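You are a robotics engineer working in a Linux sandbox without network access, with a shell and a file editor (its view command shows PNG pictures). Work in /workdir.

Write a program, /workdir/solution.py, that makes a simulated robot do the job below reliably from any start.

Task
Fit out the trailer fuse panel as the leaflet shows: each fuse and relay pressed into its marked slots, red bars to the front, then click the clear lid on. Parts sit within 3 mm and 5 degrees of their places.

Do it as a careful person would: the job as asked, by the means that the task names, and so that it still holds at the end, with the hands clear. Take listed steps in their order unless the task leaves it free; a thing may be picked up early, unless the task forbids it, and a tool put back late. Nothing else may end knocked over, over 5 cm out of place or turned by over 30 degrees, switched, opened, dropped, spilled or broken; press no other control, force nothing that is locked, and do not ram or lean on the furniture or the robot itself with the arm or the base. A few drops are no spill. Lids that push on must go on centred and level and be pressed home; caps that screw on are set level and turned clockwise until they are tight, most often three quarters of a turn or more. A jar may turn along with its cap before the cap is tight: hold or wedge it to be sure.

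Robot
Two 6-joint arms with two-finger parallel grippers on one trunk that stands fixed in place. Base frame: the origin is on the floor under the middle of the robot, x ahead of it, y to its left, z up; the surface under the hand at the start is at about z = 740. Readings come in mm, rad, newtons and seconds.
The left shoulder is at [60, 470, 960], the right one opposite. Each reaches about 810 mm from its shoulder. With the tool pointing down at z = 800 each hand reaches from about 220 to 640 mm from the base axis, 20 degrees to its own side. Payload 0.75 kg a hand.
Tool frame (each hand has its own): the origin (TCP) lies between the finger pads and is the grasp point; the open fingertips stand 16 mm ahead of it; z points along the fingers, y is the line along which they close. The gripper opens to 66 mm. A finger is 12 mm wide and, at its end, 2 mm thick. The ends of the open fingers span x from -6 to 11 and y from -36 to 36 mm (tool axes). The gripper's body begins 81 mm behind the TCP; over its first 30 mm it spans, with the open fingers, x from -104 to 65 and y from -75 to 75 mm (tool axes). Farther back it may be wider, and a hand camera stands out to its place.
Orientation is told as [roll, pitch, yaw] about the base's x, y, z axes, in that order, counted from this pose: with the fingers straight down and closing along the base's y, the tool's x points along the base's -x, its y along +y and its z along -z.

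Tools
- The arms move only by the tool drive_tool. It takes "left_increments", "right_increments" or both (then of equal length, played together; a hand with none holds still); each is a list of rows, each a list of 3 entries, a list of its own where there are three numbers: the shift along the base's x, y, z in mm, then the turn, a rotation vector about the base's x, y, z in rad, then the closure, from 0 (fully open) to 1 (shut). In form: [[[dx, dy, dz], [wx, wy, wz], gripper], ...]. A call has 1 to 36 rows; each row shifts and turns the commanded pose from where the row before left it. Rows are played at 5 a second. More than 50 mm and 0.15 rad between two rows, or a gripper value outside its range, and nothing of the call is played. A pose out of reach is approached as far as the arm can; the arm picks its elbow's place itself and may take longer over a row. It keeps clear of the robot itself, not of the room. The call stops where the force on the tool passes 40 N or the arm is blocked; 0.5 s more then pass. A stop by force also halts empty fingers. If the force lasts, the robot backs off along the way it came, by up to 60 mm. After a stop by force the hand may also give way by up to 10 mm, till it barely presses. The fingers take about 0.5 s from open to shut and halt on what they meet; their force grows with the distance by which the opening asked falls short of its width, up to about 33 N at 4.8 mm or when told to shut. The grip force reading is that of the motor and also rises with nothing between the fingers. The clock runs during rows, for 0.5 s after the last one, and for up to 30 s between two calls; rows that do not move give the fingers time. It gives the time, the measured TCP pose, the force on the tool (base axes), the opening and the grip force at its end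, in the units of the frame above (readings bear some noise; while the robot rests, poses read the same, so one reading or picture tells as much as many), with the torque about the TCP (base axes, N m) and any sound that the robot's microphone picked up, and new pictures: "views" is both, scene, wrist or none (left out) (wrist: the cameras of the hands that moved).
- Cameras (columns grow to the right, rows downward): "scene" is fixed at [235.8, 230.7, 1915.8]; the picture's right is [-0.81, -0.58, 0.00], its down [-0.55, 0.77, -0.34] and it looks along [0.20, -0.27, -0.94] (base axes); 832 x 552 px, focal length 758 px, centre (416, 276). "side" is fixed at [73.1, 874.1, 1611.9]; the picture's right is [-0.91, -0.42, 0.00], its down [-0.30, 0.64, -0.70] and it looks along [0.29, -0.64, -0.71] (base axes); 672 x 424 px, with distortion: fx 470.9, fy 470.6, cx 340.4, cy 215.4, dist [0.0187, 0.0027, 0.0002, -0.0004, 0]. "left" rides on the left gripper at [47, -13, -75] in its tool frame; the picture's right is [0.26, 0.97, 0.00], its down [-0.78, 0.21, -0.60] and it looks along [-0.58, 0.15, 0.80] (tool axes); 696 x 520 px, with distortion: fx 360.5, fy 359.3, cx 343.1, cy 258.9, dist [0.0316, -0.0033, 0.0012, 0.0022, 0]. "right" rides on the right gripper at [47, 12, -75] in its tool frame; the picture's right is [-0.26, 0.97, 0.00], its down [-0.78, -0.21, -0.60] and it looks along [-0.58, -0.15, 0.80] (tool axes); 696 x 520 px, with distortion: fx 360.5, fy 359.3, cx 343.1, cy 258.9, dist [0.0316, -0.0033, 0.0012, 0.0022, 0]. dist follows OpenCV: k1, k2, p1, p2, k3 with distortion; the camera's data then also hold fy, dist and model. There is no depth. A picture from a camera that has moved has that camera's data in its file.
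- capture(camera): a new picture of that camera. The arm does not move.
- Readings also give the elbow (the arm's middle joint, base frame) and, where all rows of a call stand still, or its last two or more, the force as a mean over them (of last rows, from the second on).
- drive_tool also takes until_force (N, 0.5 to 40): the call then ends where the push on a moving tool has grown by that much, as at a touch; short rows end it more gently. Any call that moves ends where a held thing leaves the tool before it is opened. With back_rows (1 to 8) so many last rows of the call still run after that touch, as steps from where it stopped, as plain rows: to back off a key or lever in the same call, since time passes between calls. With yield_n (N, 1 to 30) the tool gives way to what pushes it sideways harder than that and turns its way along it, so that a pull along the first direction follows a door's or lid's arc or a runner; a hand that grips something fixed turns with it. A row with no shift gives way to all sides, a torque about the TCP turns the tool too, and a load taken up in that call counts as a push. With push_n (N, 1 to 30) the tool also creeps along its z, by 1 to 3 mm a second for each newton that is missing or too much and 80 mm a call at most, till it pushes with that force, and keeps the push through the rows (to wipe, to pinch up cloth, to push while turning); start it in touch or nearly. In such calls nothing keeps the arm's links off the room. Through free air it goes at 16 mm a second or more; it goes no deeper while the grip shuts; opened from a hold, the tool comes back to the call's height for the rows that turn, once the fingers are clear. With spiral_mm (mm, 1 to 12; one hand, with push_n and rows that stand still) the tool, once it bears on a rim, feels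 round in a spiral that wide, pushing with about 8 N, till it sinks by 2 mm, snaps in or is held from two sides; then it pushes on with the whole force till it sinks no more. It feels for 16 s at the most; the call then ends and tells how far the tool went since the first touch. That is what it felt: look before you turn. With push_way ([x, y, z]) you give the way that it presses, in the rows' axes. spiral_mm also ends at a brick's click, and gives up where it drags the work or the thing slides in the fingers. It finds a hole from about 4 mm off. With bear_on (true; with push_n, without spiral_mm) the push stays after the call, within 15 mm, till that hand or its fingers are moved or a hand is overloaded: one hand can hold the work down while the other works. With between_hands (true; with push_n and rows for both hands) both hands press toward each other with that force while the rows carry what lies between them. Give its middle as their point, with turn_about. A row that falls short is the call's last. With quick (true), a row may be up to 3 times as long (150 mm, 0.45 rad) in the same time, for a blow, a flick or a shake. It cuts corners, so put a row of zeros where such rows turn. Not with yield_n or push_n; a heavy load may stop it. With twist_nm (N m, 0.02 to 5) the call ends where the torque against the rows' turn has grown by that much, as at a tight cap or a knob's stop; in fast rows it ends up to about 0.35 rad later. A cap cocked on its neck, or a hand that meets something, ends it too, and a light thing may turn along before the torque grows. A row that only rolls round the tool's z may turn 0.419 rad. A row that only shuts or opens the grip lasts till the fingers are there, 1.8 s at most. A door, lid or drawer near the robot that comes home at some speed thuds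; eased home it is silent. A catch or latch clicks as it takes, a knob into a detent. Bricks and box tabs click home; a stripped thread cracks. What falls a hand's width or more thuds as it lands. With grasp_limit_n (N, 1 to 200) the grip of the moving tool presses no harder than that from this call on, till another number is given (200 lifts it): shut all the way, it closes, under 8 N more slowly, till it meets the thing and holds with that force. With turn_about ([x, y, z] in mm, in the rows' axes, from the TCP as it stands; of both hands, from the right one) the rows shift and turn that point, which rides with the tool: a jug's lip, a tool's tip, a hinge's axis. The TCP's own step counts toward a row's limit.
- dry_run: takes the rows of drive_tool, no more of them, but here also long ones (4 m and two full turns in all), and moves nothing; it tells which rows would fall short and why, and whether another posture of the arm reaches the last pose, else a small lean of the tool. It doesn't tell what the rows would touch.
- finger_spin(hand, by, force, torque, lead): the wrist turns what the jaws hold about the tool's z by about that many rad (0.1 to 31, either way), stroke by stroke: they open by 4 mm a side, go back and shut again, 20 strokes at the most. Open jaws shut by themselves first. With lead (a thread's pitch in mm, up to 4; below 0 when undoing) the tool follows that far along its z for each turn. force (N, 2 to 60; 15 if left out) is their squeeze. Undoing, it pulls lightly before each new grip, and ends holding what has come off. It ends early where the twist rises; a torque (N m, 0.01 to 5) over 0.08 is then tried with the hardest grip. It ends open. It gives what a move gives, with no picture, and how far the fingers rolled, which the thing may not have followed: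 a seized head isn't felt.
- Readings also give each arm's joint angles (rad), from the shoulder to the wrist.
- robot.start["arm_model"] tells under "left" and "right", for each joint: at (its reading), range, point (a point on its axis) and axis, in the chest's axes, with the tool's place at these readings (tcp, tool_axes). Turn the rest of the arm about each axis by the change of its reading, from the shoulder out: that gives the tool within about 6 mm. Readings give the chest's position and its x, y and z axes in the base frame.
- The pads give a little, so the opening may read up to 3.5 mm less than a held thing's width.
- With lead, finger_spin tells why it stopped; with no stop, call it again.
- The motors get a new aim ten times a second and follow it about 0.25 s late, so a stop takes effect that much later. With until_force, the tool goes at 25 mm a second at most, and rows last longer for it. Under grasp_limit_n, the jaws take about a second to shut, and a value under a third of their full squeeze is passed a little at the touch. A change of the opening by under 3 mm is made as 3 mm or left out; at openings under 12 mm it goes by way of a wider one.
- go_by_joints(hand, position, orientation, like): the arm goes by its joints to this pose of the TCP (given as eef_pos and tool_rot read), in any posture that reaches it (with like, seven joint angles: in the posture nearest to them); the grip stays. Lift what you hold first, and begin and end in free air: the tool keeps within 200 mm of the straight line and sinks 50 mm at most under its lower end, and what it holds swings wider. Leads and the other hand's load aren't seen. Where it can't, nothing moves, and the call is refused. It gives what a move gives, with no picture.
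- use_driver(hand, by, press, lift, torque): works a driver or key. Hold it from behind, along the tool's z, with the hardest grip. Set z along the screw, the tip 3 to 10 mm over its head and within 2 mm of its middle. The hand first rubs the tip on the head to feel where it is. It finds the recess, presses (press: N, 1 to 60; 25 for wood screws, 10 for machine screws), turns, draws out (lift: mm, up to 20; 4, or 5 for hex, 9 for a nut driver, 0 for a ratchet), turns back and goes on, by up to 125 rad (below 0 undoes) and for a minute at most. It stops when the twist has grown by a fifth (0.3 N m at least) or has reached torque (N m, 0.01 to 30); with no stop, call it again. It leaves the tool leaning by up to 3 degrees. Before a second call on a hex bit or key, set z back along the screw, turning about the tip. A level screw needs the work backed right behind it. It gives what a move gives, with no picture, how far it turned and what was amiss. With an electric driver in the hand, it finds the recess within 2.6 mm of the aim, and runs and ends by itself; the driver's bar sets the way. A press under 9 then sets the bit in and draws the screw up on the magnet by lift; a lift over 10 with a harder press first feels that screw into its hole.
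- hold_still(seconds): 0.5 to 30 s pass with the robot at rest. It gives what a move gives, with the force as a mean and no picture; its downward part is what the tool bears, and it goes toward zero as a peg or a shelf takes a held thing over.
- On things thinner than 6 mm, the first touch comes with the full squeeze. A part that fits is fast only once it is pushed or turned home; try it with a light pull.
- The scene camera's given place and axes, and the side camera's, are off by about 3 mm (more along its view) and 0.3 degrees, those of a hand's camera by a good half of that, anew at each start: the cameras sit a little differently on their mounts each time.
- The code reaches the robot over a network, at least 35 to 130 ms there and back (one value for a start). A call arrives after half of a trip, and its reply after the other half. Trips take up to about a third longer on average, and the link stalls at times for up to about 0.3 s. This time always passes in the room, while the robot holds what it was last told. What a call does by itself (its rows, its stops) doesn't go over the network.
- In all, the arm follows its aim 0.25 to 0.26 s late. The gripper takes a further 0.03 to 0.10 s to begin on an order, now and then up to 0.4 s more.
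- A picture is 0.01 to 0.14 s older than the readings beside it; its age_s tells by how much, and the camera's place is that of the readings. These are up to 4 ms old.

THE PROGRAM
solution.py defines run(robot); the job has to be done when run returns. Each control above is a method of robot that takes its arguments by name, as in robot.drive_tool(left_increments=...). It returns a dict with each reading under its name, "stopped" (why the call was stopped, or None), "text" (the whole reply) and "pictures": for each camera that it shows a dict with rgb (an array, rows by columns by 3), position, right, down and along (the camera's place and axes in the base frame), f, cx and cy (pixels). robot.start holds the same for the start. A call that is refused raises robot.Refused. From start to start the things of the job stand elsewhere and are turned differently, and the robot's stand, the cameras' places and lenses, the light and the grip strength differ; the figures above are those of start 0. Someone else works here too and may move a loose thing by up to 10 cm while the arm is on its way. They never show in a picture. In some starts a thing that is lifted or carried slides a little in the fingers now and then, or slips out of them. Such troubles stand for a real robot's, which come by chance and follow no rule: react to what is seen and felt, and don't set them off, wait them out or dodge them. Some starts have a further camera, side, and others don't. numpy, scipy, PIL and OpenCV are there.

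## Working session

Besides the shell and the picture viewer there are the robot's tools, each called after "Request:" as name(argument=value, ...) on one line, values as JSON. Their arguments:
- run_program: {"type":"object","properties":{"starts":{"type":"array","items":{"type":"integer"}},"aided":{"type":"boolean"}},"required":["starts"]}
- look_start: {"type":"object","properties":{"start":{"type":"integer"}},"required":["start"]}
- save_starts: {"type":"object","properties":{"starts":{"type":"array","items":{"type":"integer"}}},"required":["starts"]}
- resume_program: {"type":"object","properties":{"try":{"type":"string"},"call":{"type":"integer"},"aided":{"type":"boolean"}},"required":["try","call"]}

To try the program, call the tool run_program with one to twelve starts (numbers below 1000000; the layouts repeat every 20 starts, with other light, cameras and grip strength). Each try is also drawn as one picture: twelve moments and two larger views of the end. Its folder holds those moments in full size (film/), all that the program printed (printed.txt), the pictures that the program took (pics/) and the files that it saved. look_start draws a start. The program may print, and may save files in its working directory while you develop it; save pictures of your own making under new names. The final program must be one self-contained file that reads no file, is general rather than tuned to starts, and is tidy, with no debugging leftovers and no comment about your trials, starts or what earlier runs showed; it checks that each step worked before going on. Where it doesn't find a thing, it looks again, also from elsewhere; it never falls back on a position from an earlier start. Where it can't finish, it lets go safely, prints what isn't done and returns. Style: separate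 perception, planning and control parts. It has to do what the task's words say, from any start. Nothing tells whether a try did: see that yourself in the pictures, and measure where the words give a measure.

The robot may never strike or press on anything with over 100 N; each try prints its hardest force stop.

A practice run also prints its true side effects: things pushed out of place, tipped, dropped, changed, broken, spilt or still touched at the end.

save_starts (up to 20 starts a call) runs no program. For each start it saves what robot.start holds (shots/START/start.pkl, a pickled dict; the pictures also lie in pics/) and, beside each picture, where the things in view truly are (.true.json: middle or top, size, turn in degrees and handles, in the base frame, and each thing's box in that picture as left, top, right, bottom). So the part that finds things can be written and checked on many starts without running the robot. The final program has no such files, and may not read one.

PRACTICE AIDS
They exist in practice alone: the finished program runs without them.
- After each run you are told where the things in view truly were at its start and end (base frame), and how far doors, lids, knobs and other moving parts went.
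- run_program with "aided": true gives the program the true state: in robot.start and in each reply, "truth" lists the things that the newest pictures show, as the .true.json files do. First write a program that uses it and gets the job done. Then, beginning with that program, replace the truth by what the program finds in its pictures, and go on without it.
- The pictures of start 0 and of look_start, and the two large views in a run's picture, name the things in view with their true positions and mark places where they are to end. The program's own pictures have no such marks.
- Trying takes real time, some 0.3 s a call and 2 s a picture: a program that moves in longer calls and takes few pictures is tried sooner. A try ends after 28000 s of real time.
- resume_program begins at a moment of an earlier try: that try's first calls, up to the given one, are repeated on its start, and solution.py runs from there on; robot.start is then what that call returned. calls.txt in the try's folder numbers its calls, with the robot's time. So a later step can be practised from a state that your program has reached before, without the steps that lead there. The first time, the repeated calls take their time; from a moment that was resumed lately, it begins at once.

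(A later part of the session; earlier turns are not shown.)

View /workdir/view/m0.png

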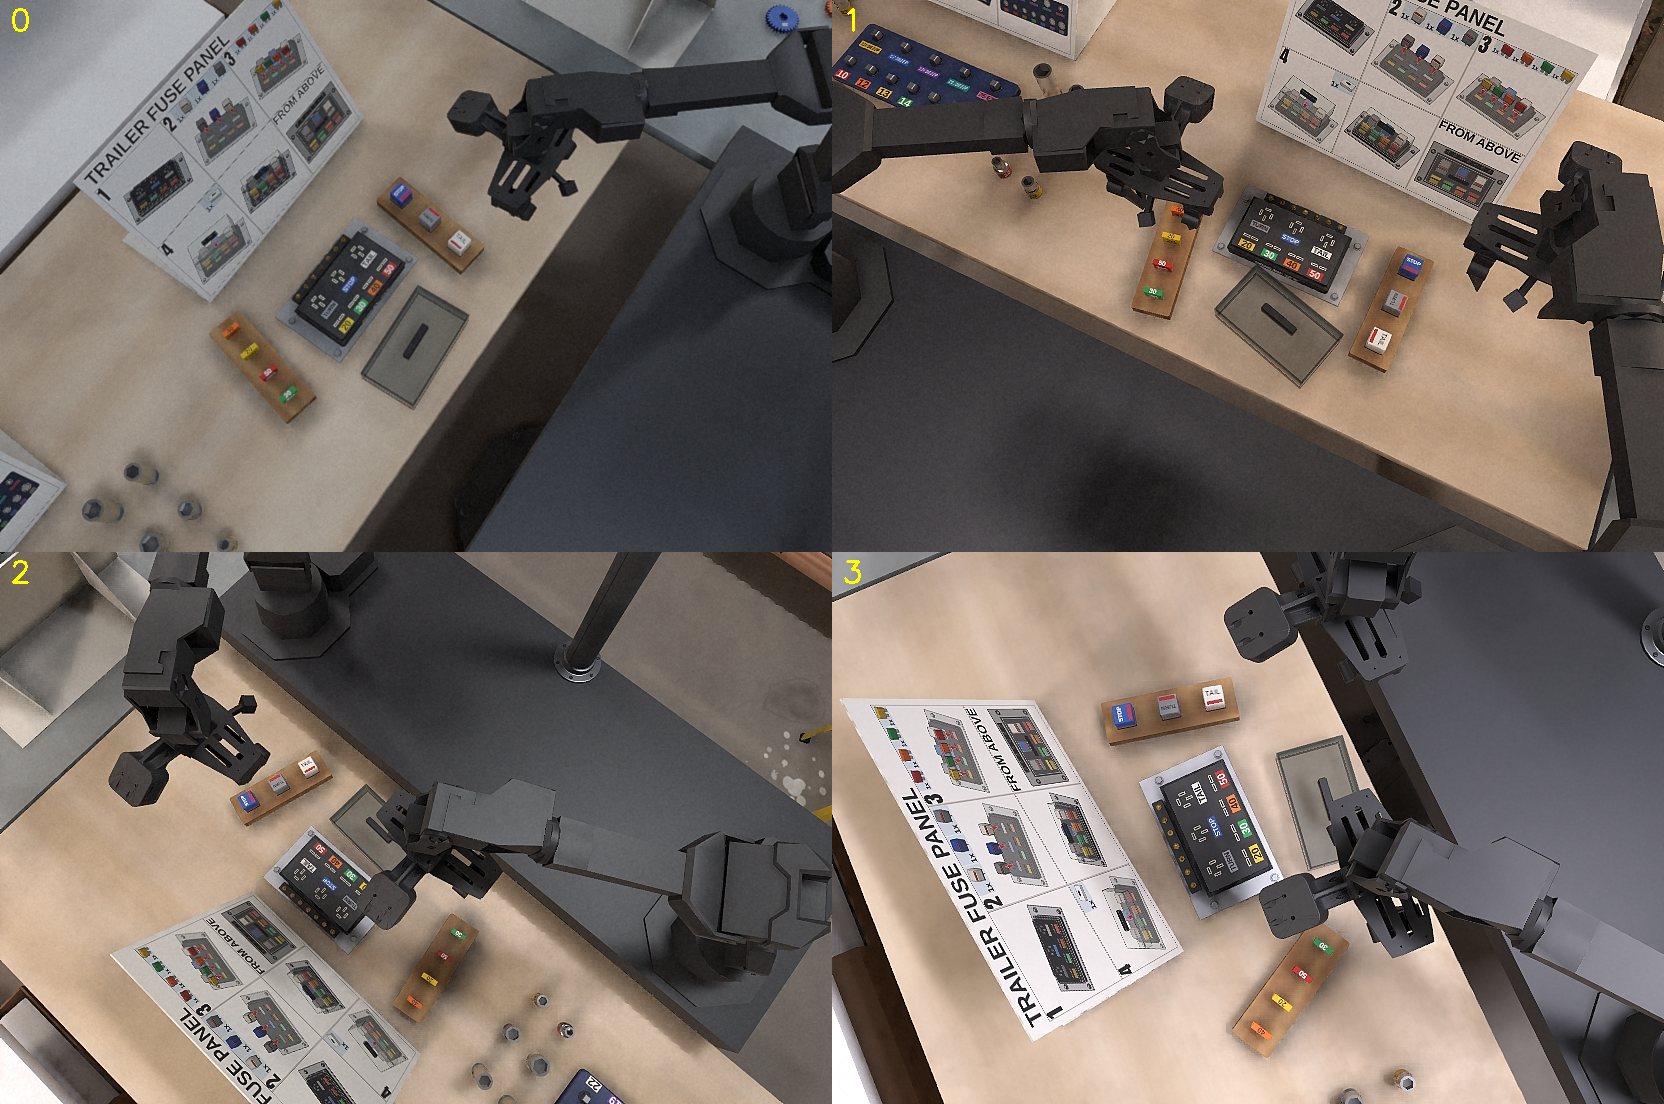

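View /workdir/view/m1.png

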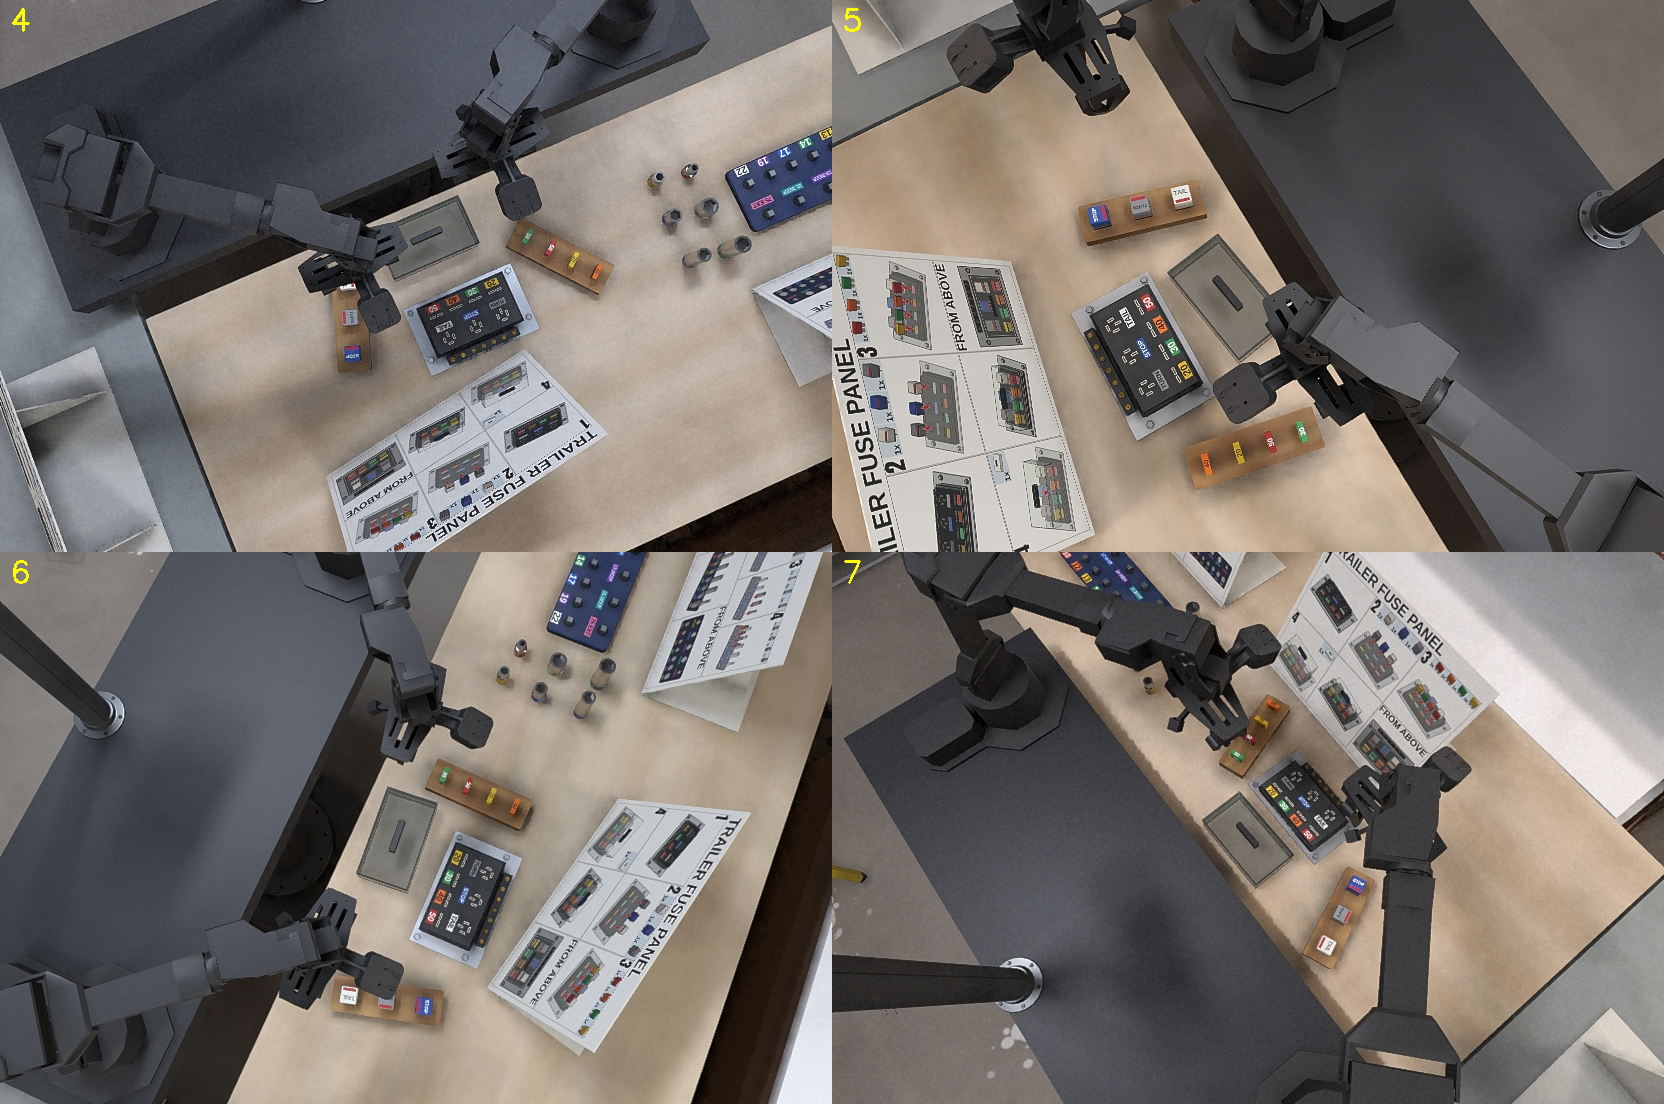

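View /workdir/view/m2.png

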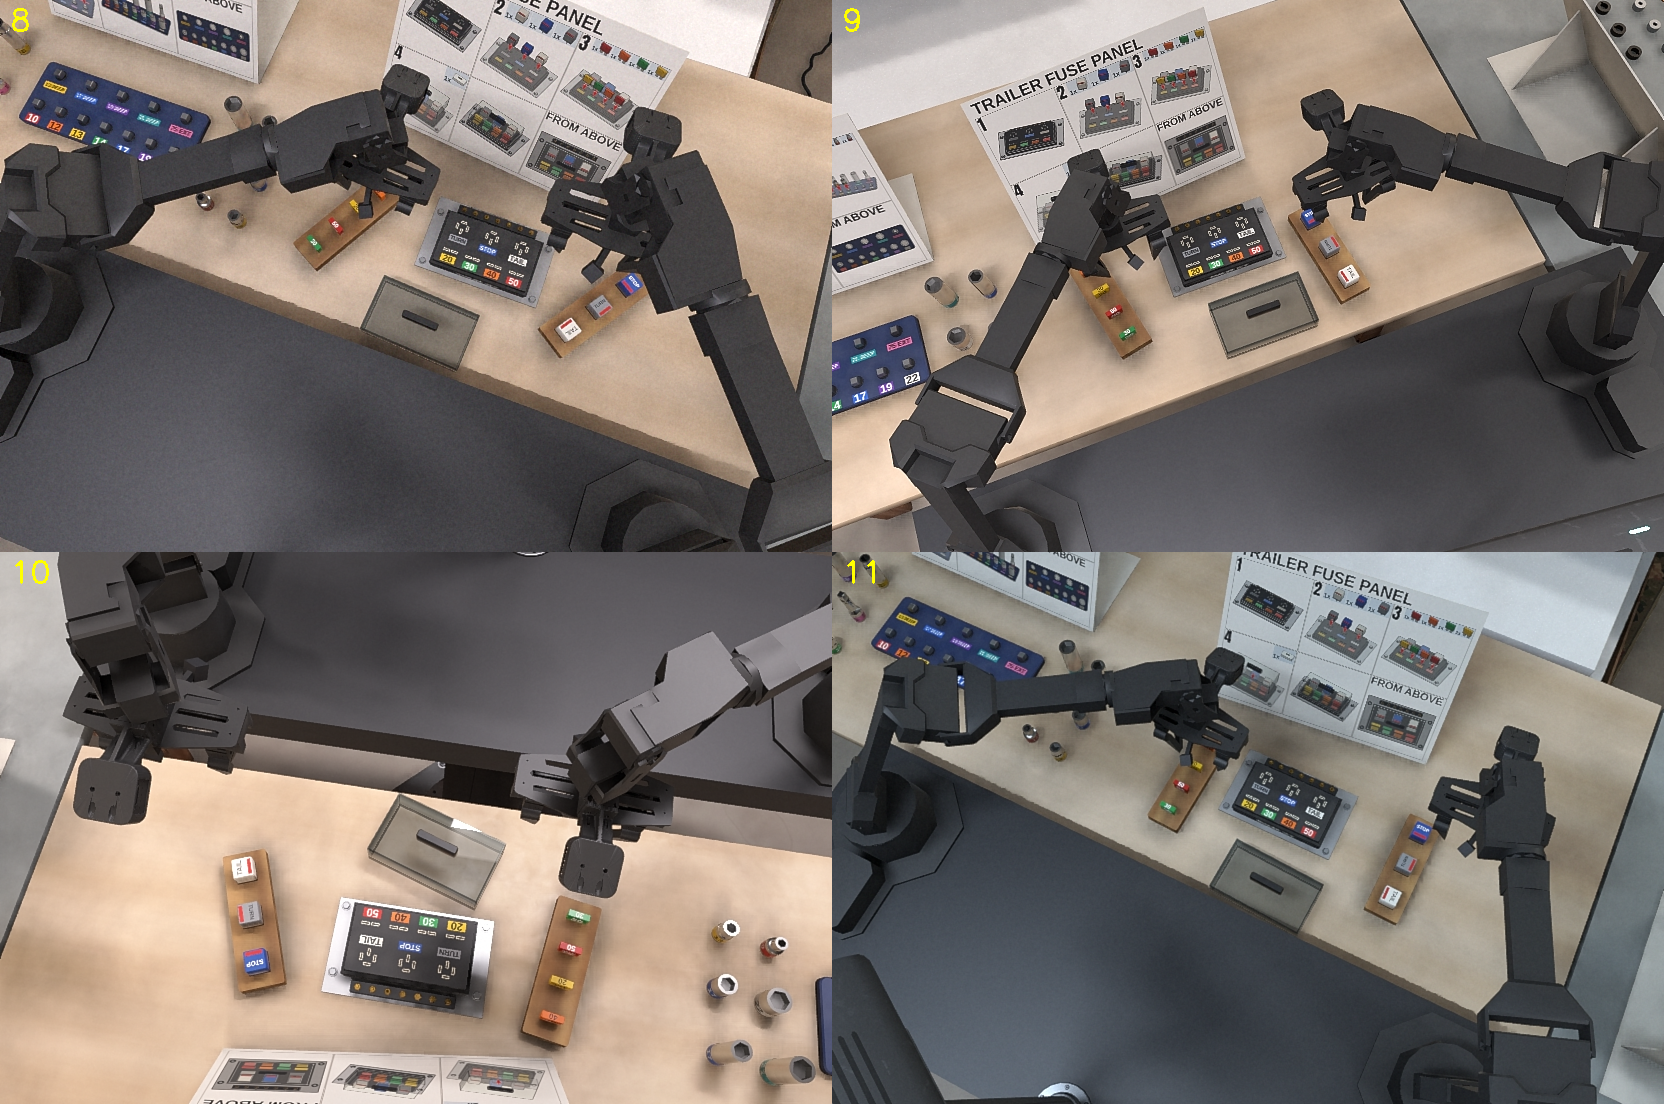

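View /workdir/view/m3.png

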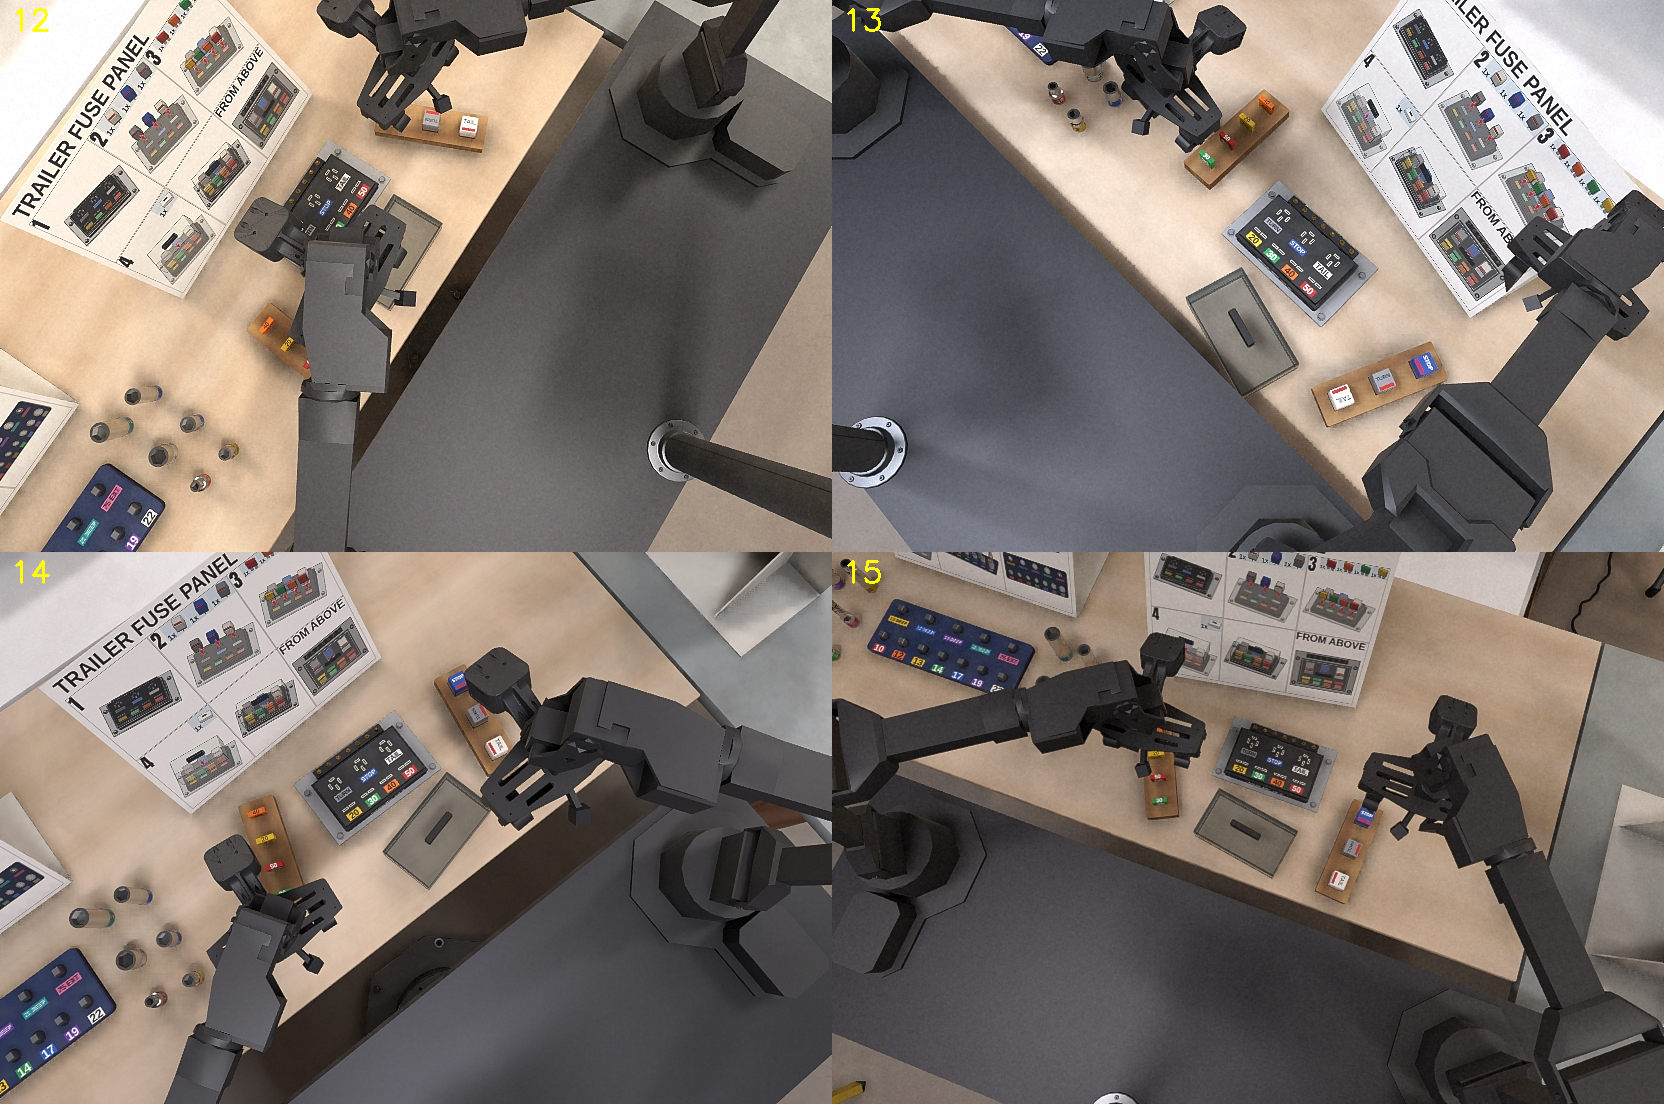

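View /workdir/view/m4.png

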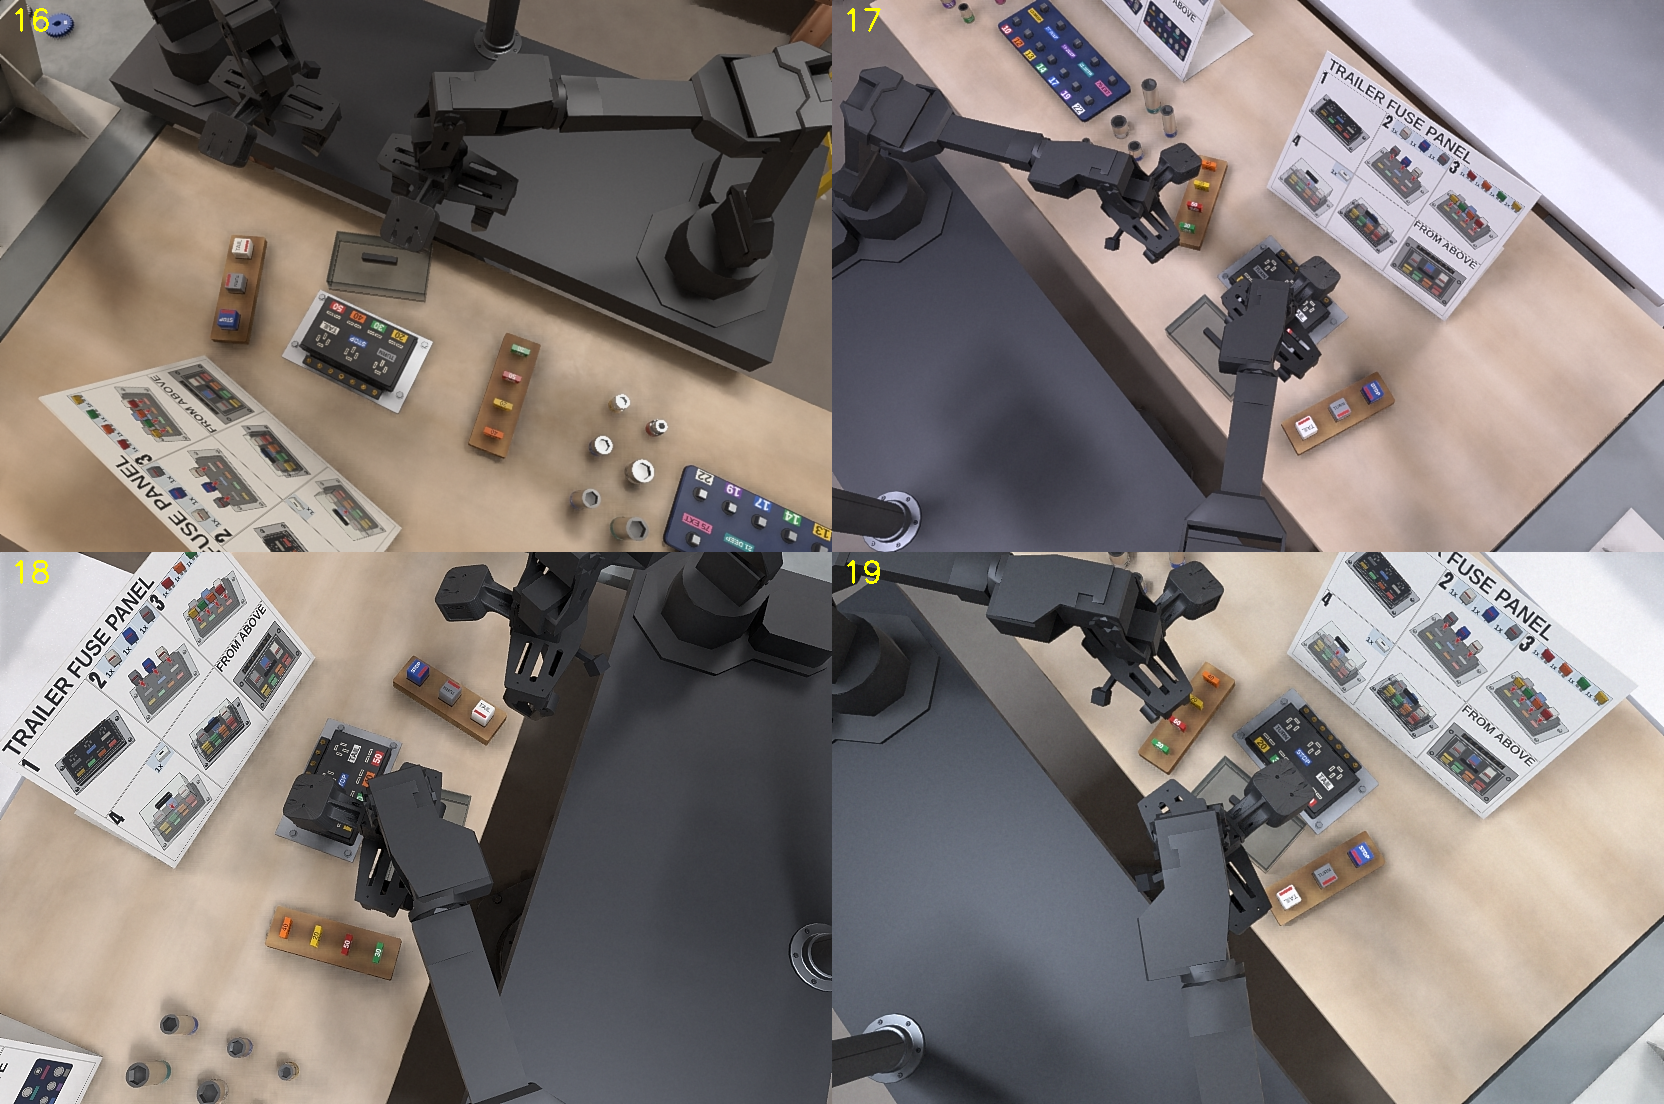

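Request:
look_start(start=10)

```text
t: 0.0
left_eef_pos: [343.2, 85.2, 981.8]
left_tool_rot: [0.019, 0.012, -0.004]
left_ft_force: [0.4, -0.2, 0.0]
left_torque: [-0.02, -0.03, 0.03]
left_width: 66.0
left_gripper_force: 0.0
left_joint angles: [0.937, 0.447, 0.0, 1.203, -0.002, 1.517, 0.934]
left_elbow: [168.1, 322.1, 1204.8]
right_eef_pos: [367.1, -311.4, 1072.1]
right_tool_rot: [-0.011, 0.019, 0.0]
right_ft_force: [-0.3, -0.3, -0.1]
right_torque: [0.01, 0.0, -0.02]
right_width: 66.0
right_gripper_force: 0.0
right_joint angles: [0.476, -0.031, 0.0, 1.569, 0.0, 1.627, 0.475]
right_elbow: [104.9, -446.9, 1262.0]
chest position: [0.0, 0.1, 960.2]
chest axes: [[1.0, 0.0, 0.0], [0.0, 1.0, 0.0], [0.0, 0.0, 1.0]]
pictures: runs/002_start10/pics/000_scene.png, runs/002_start10/pics/000_right.png, runs/002_start10/pics/000_left.png, runs/002_start10/pics/000_side.png
```

```bash
cd /workdir; python3 -c "
import cv2
im=cv2.imread('shots/10/pics/000_scene.png')
cv2.imwrite('view/a.png',cv2.resize(im[220:520,200:620],None,fx=3.5,fy=3.5,interpolation=cv2.INTER_CUBIC))
im=cv2.imread('shots/3/pics/000_scene.png')
im=cv2.rotate(im[120:500,0:380],cv2.ROTATE_90_CLOCKWISE)
cv2.imwrite('view/b.png',cv2.resize(im,None,fx=3.5,fy=3.5,interpolation=cv2.INTER_CUBIC))
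import numpy as np
ims=[cv2.imread(f'shots/{s}/pics/000_{c}.png') for s,c in [(3,'left'),(3,'right'),(12,'left'),(17,'right')]]
cv2.imwrite('view/c.png',np.vstack([np.hstack(ims[:2]),np.hstack(ims[2:])]))
"; ls /workdir /workdir/pics
```

```text
/workdir:
dev
pics
runs
shots
start0
view

/workdir/pics:
```

View /workdir/runs/002_start10/pics/000_scene.png

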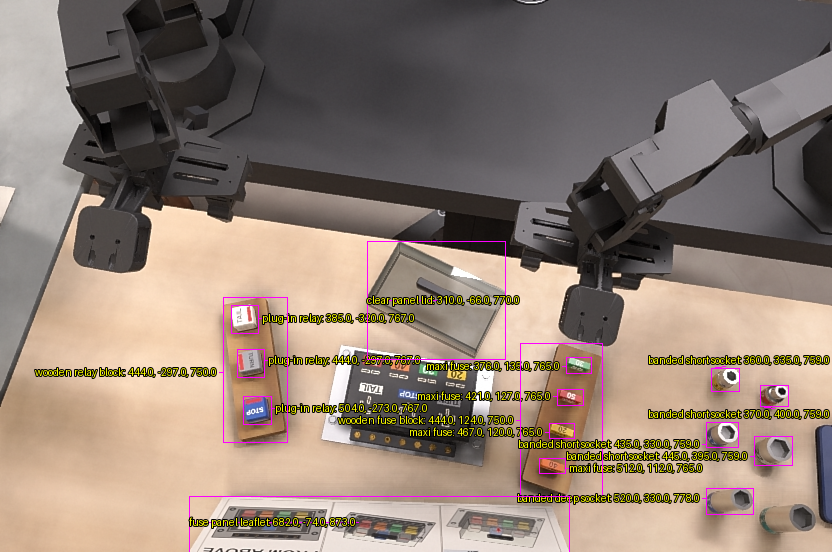

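View /workdir/view/a.png

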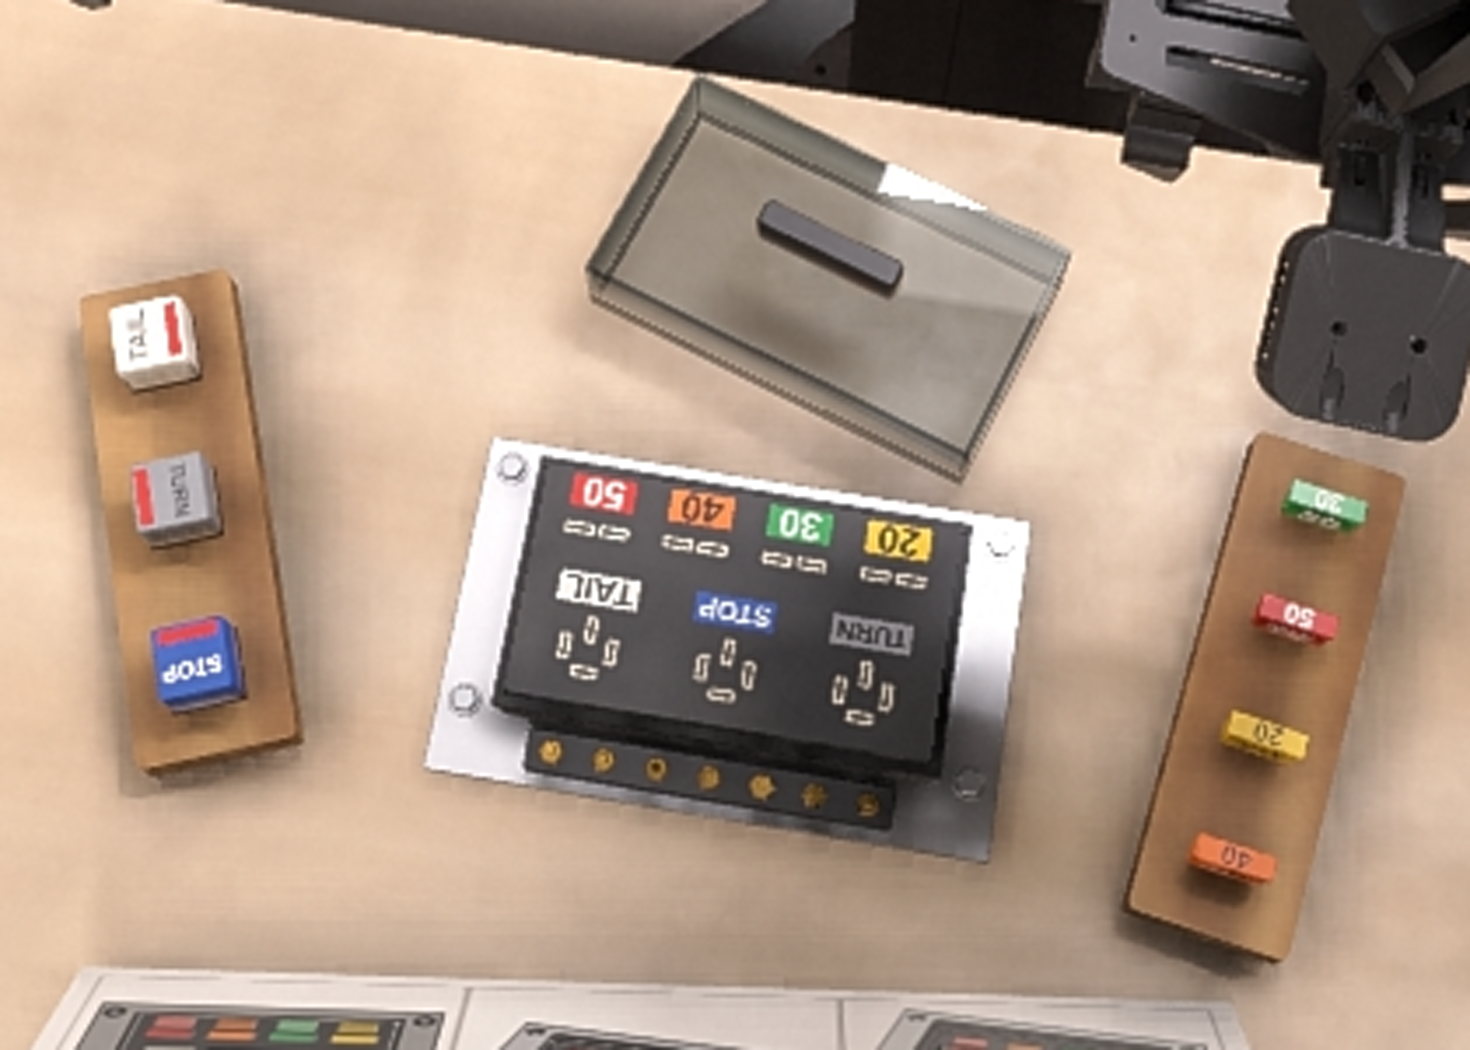

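View /workdir/view/b.png

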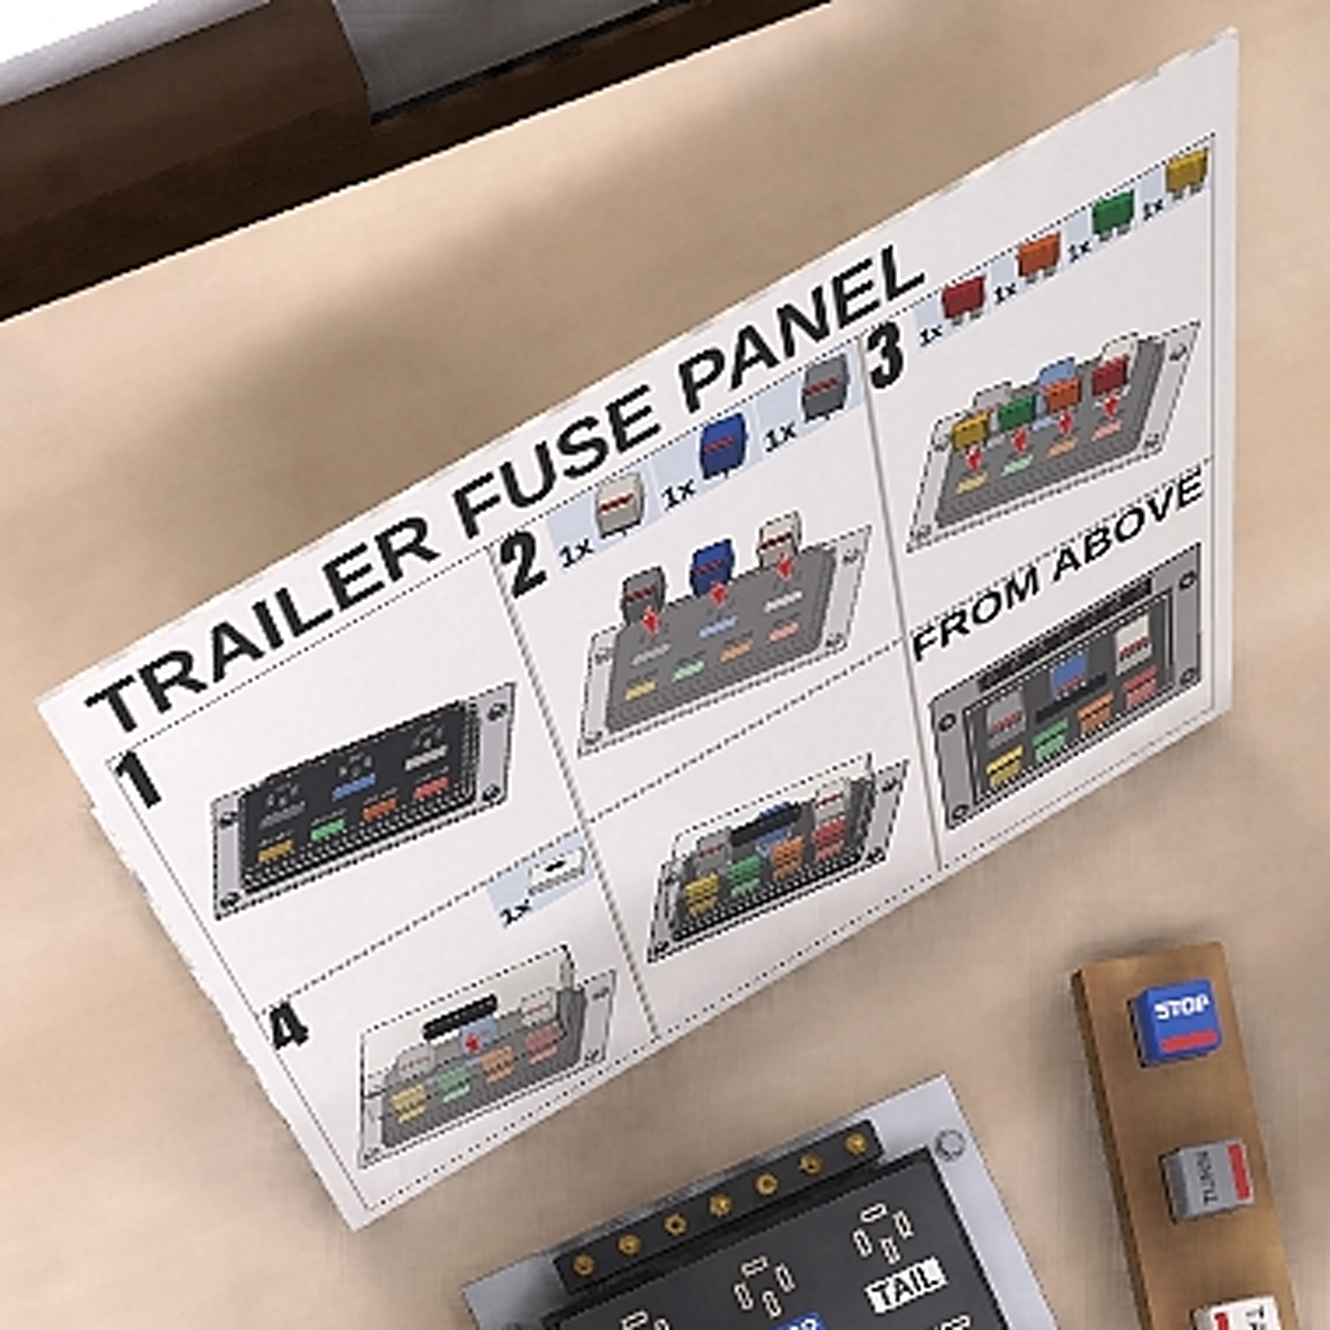

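View /workdir/view/c.png

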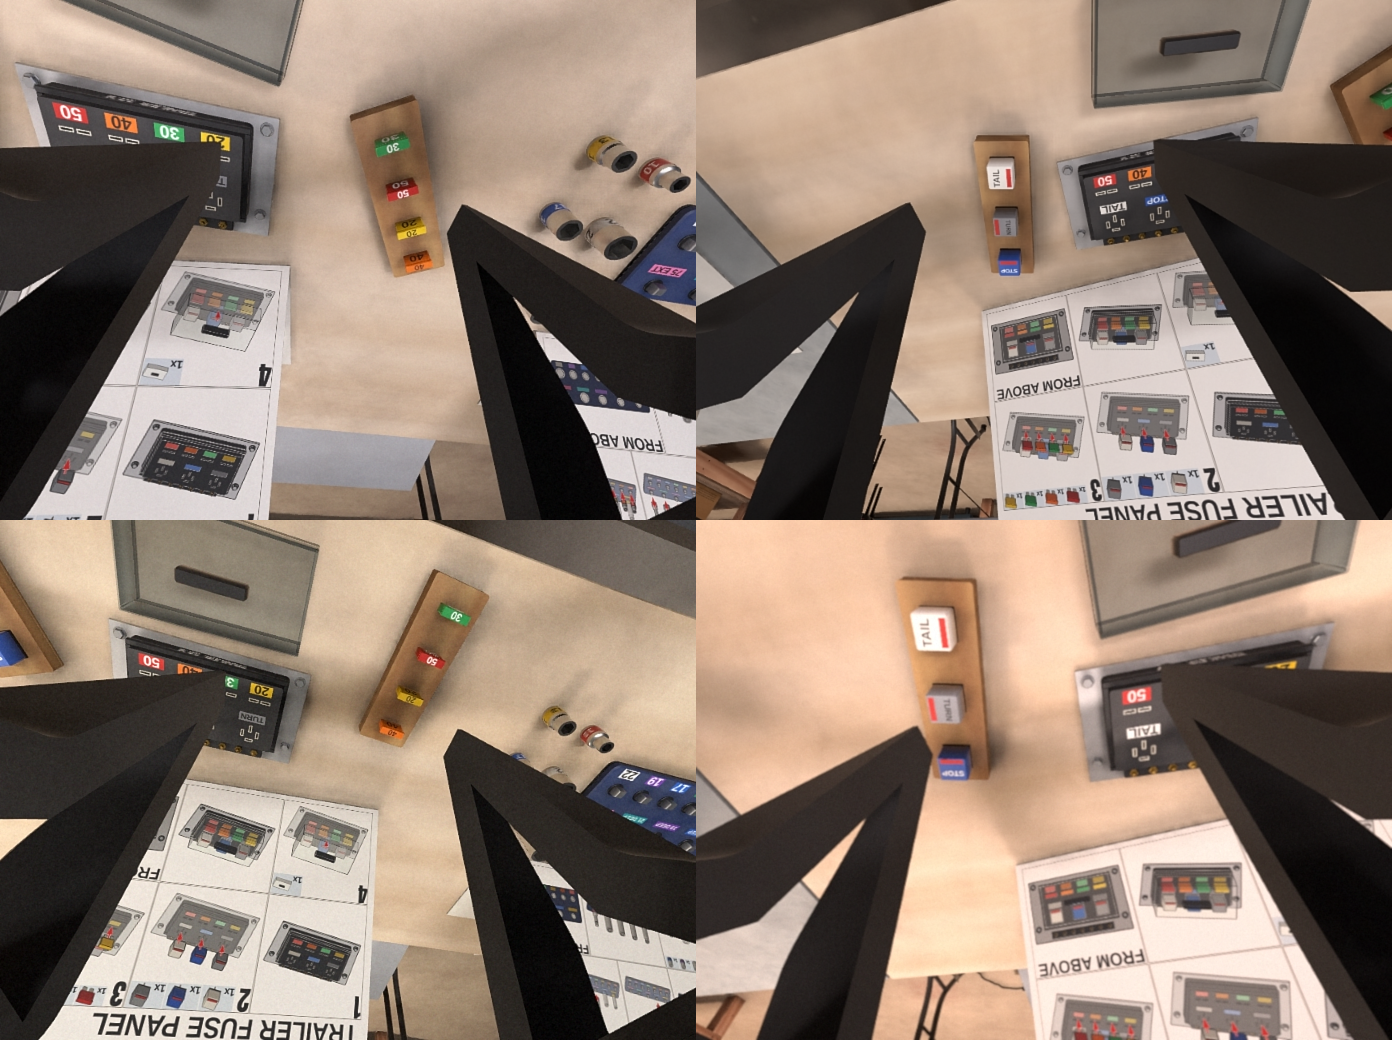

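```bash
cd /workdir; cat > solution.py <<'E'
import os, pickle, time, sys
import numpy as np
from scipy.spatial.transform import Rotation as Rot
R0=np.diag([-1.,1,-1])
def pose(r,h):
    return np.array(r[h+'_eef_pos'],float), Rot.from_euler('xyz',r[h+'_tool_rot']).as_matrix()@R0
def run(robot):
    print(os.getcwd(), os.path.exists('/workdir/dev'), sys.version)
    print([m for m in dir(robot) if not m.startswith('_')])
    log=[]
    st={'r':robot.start}
    cmd={h:pose(robot.start,h) for h in('left','right')}
    def go(h,p,yaw=0,pitch=0,roll=0,g=0.,views='wrist',step=30):
        R=Rot.from_euler('z',yaw,degrees=True).as_matrix()@Rot.from_euler('xy',[roll,pitch],degrees=True).as_matrix()@R0
        p=np.array(p,float)
        p0,Rc=cmd[h]
        w=Rot.from_matrix(R@Rc.T).as_rotvec()
        n=int(max(1,np.ceil(np.linalg.norm(p-p0)/step),np.ceil(np.linalg.norm(w)/0.12)))
        rows=[[list((p-p0)/n),list(w/n),g]]*n+[[[0,0,0],[0,0,0],g]]*2
        kw={h+'_increments':rows}
        if views: kw['views']=views
        r=robot.drive_tool(**kw)
        cmd[h]=(p,R)
        pm,Rm=pose(r,h)
        print(h,'t',r['t'],'cmd',p,'err',np.round(pm-p,1),np.round(np.degrees(Rot.from_matrix(Rm@R.T).as_rotvec()),1),'F',r[h+'_ft_force'],r['stopped'],r[h+'_joint angles'])
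        log.append(r)
        return r
    r=go('left',[300,400,1000],views='none')
    print(r['text']); print(r.keys())
    d=robot.dry_run(right_increments=[[[400,100,-250],[0,0,0],0]])
    print(d)
    go('right',[420,-30,900])
    go('right',[420,-30,850])
    go('right',[420,-30,820],g=0)
    go('right',[420,-60,820],g=.55)
    go('right',[420,-60,820],g=.85)
    go('right',[420,-60,820],g=1)
    go('right',[460,-30,830],g=0)
    go('right',[470,-60,830],pitch=-15)
    go('right',[430,-60,850],yaw=45)
    go('right',[430,-40,850],yaw=90)
    go('right',[430,-20,850],yaw=90,pitch=-20,views='both')
    go('right',[430,-60,850],yaw=90,pitch=20,views='both')
    go('right',[440,-211,860],yaw=0,views='both')
    go('right',[440,-211,820],yaw=-13)
    go('right',[378,-197,810],yaw=-13)
    go('right',[503,-225,810],yaw=-13)
    go('right',[400,-225,900],yaw=0,views='none')
    go('right',[297,2,850],yaw=0)
    go('right',[297,2,850],yaw=81,views='both')
    go('right',[297,2,830],yaw=81)
    for i in range(12):
        go('right',[297+i*1.,2,830],yaw=81,views='none')
    for i in range(12):
        go('right',[308-i*1.,2,830],yaw=81,views='none')
    go('right',[300,-300,950],yaw=0,views='none')
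    go('left',[430,200,900],yaw=0)
    go('left',[426,200,820],yaw=29)
    go('left',[426,200,810],yaw=-61,views='both')
    go('left',[385,178,805],yaw=-61)
    go('left',[385,178,900],yaw=-61,views='none')
    go('left',[400,40,850],yaw=-90,views='both')
    go('left',[400,40,820],yaw=-90,pitch=-15)
    for r in log:
        for c in r.get('pictures',{}).values(): c.pop('rgb')
    pickle.dump([dict(r) for r in log],open('log.pkl','wb'))
E
```

```text
(no output)
```

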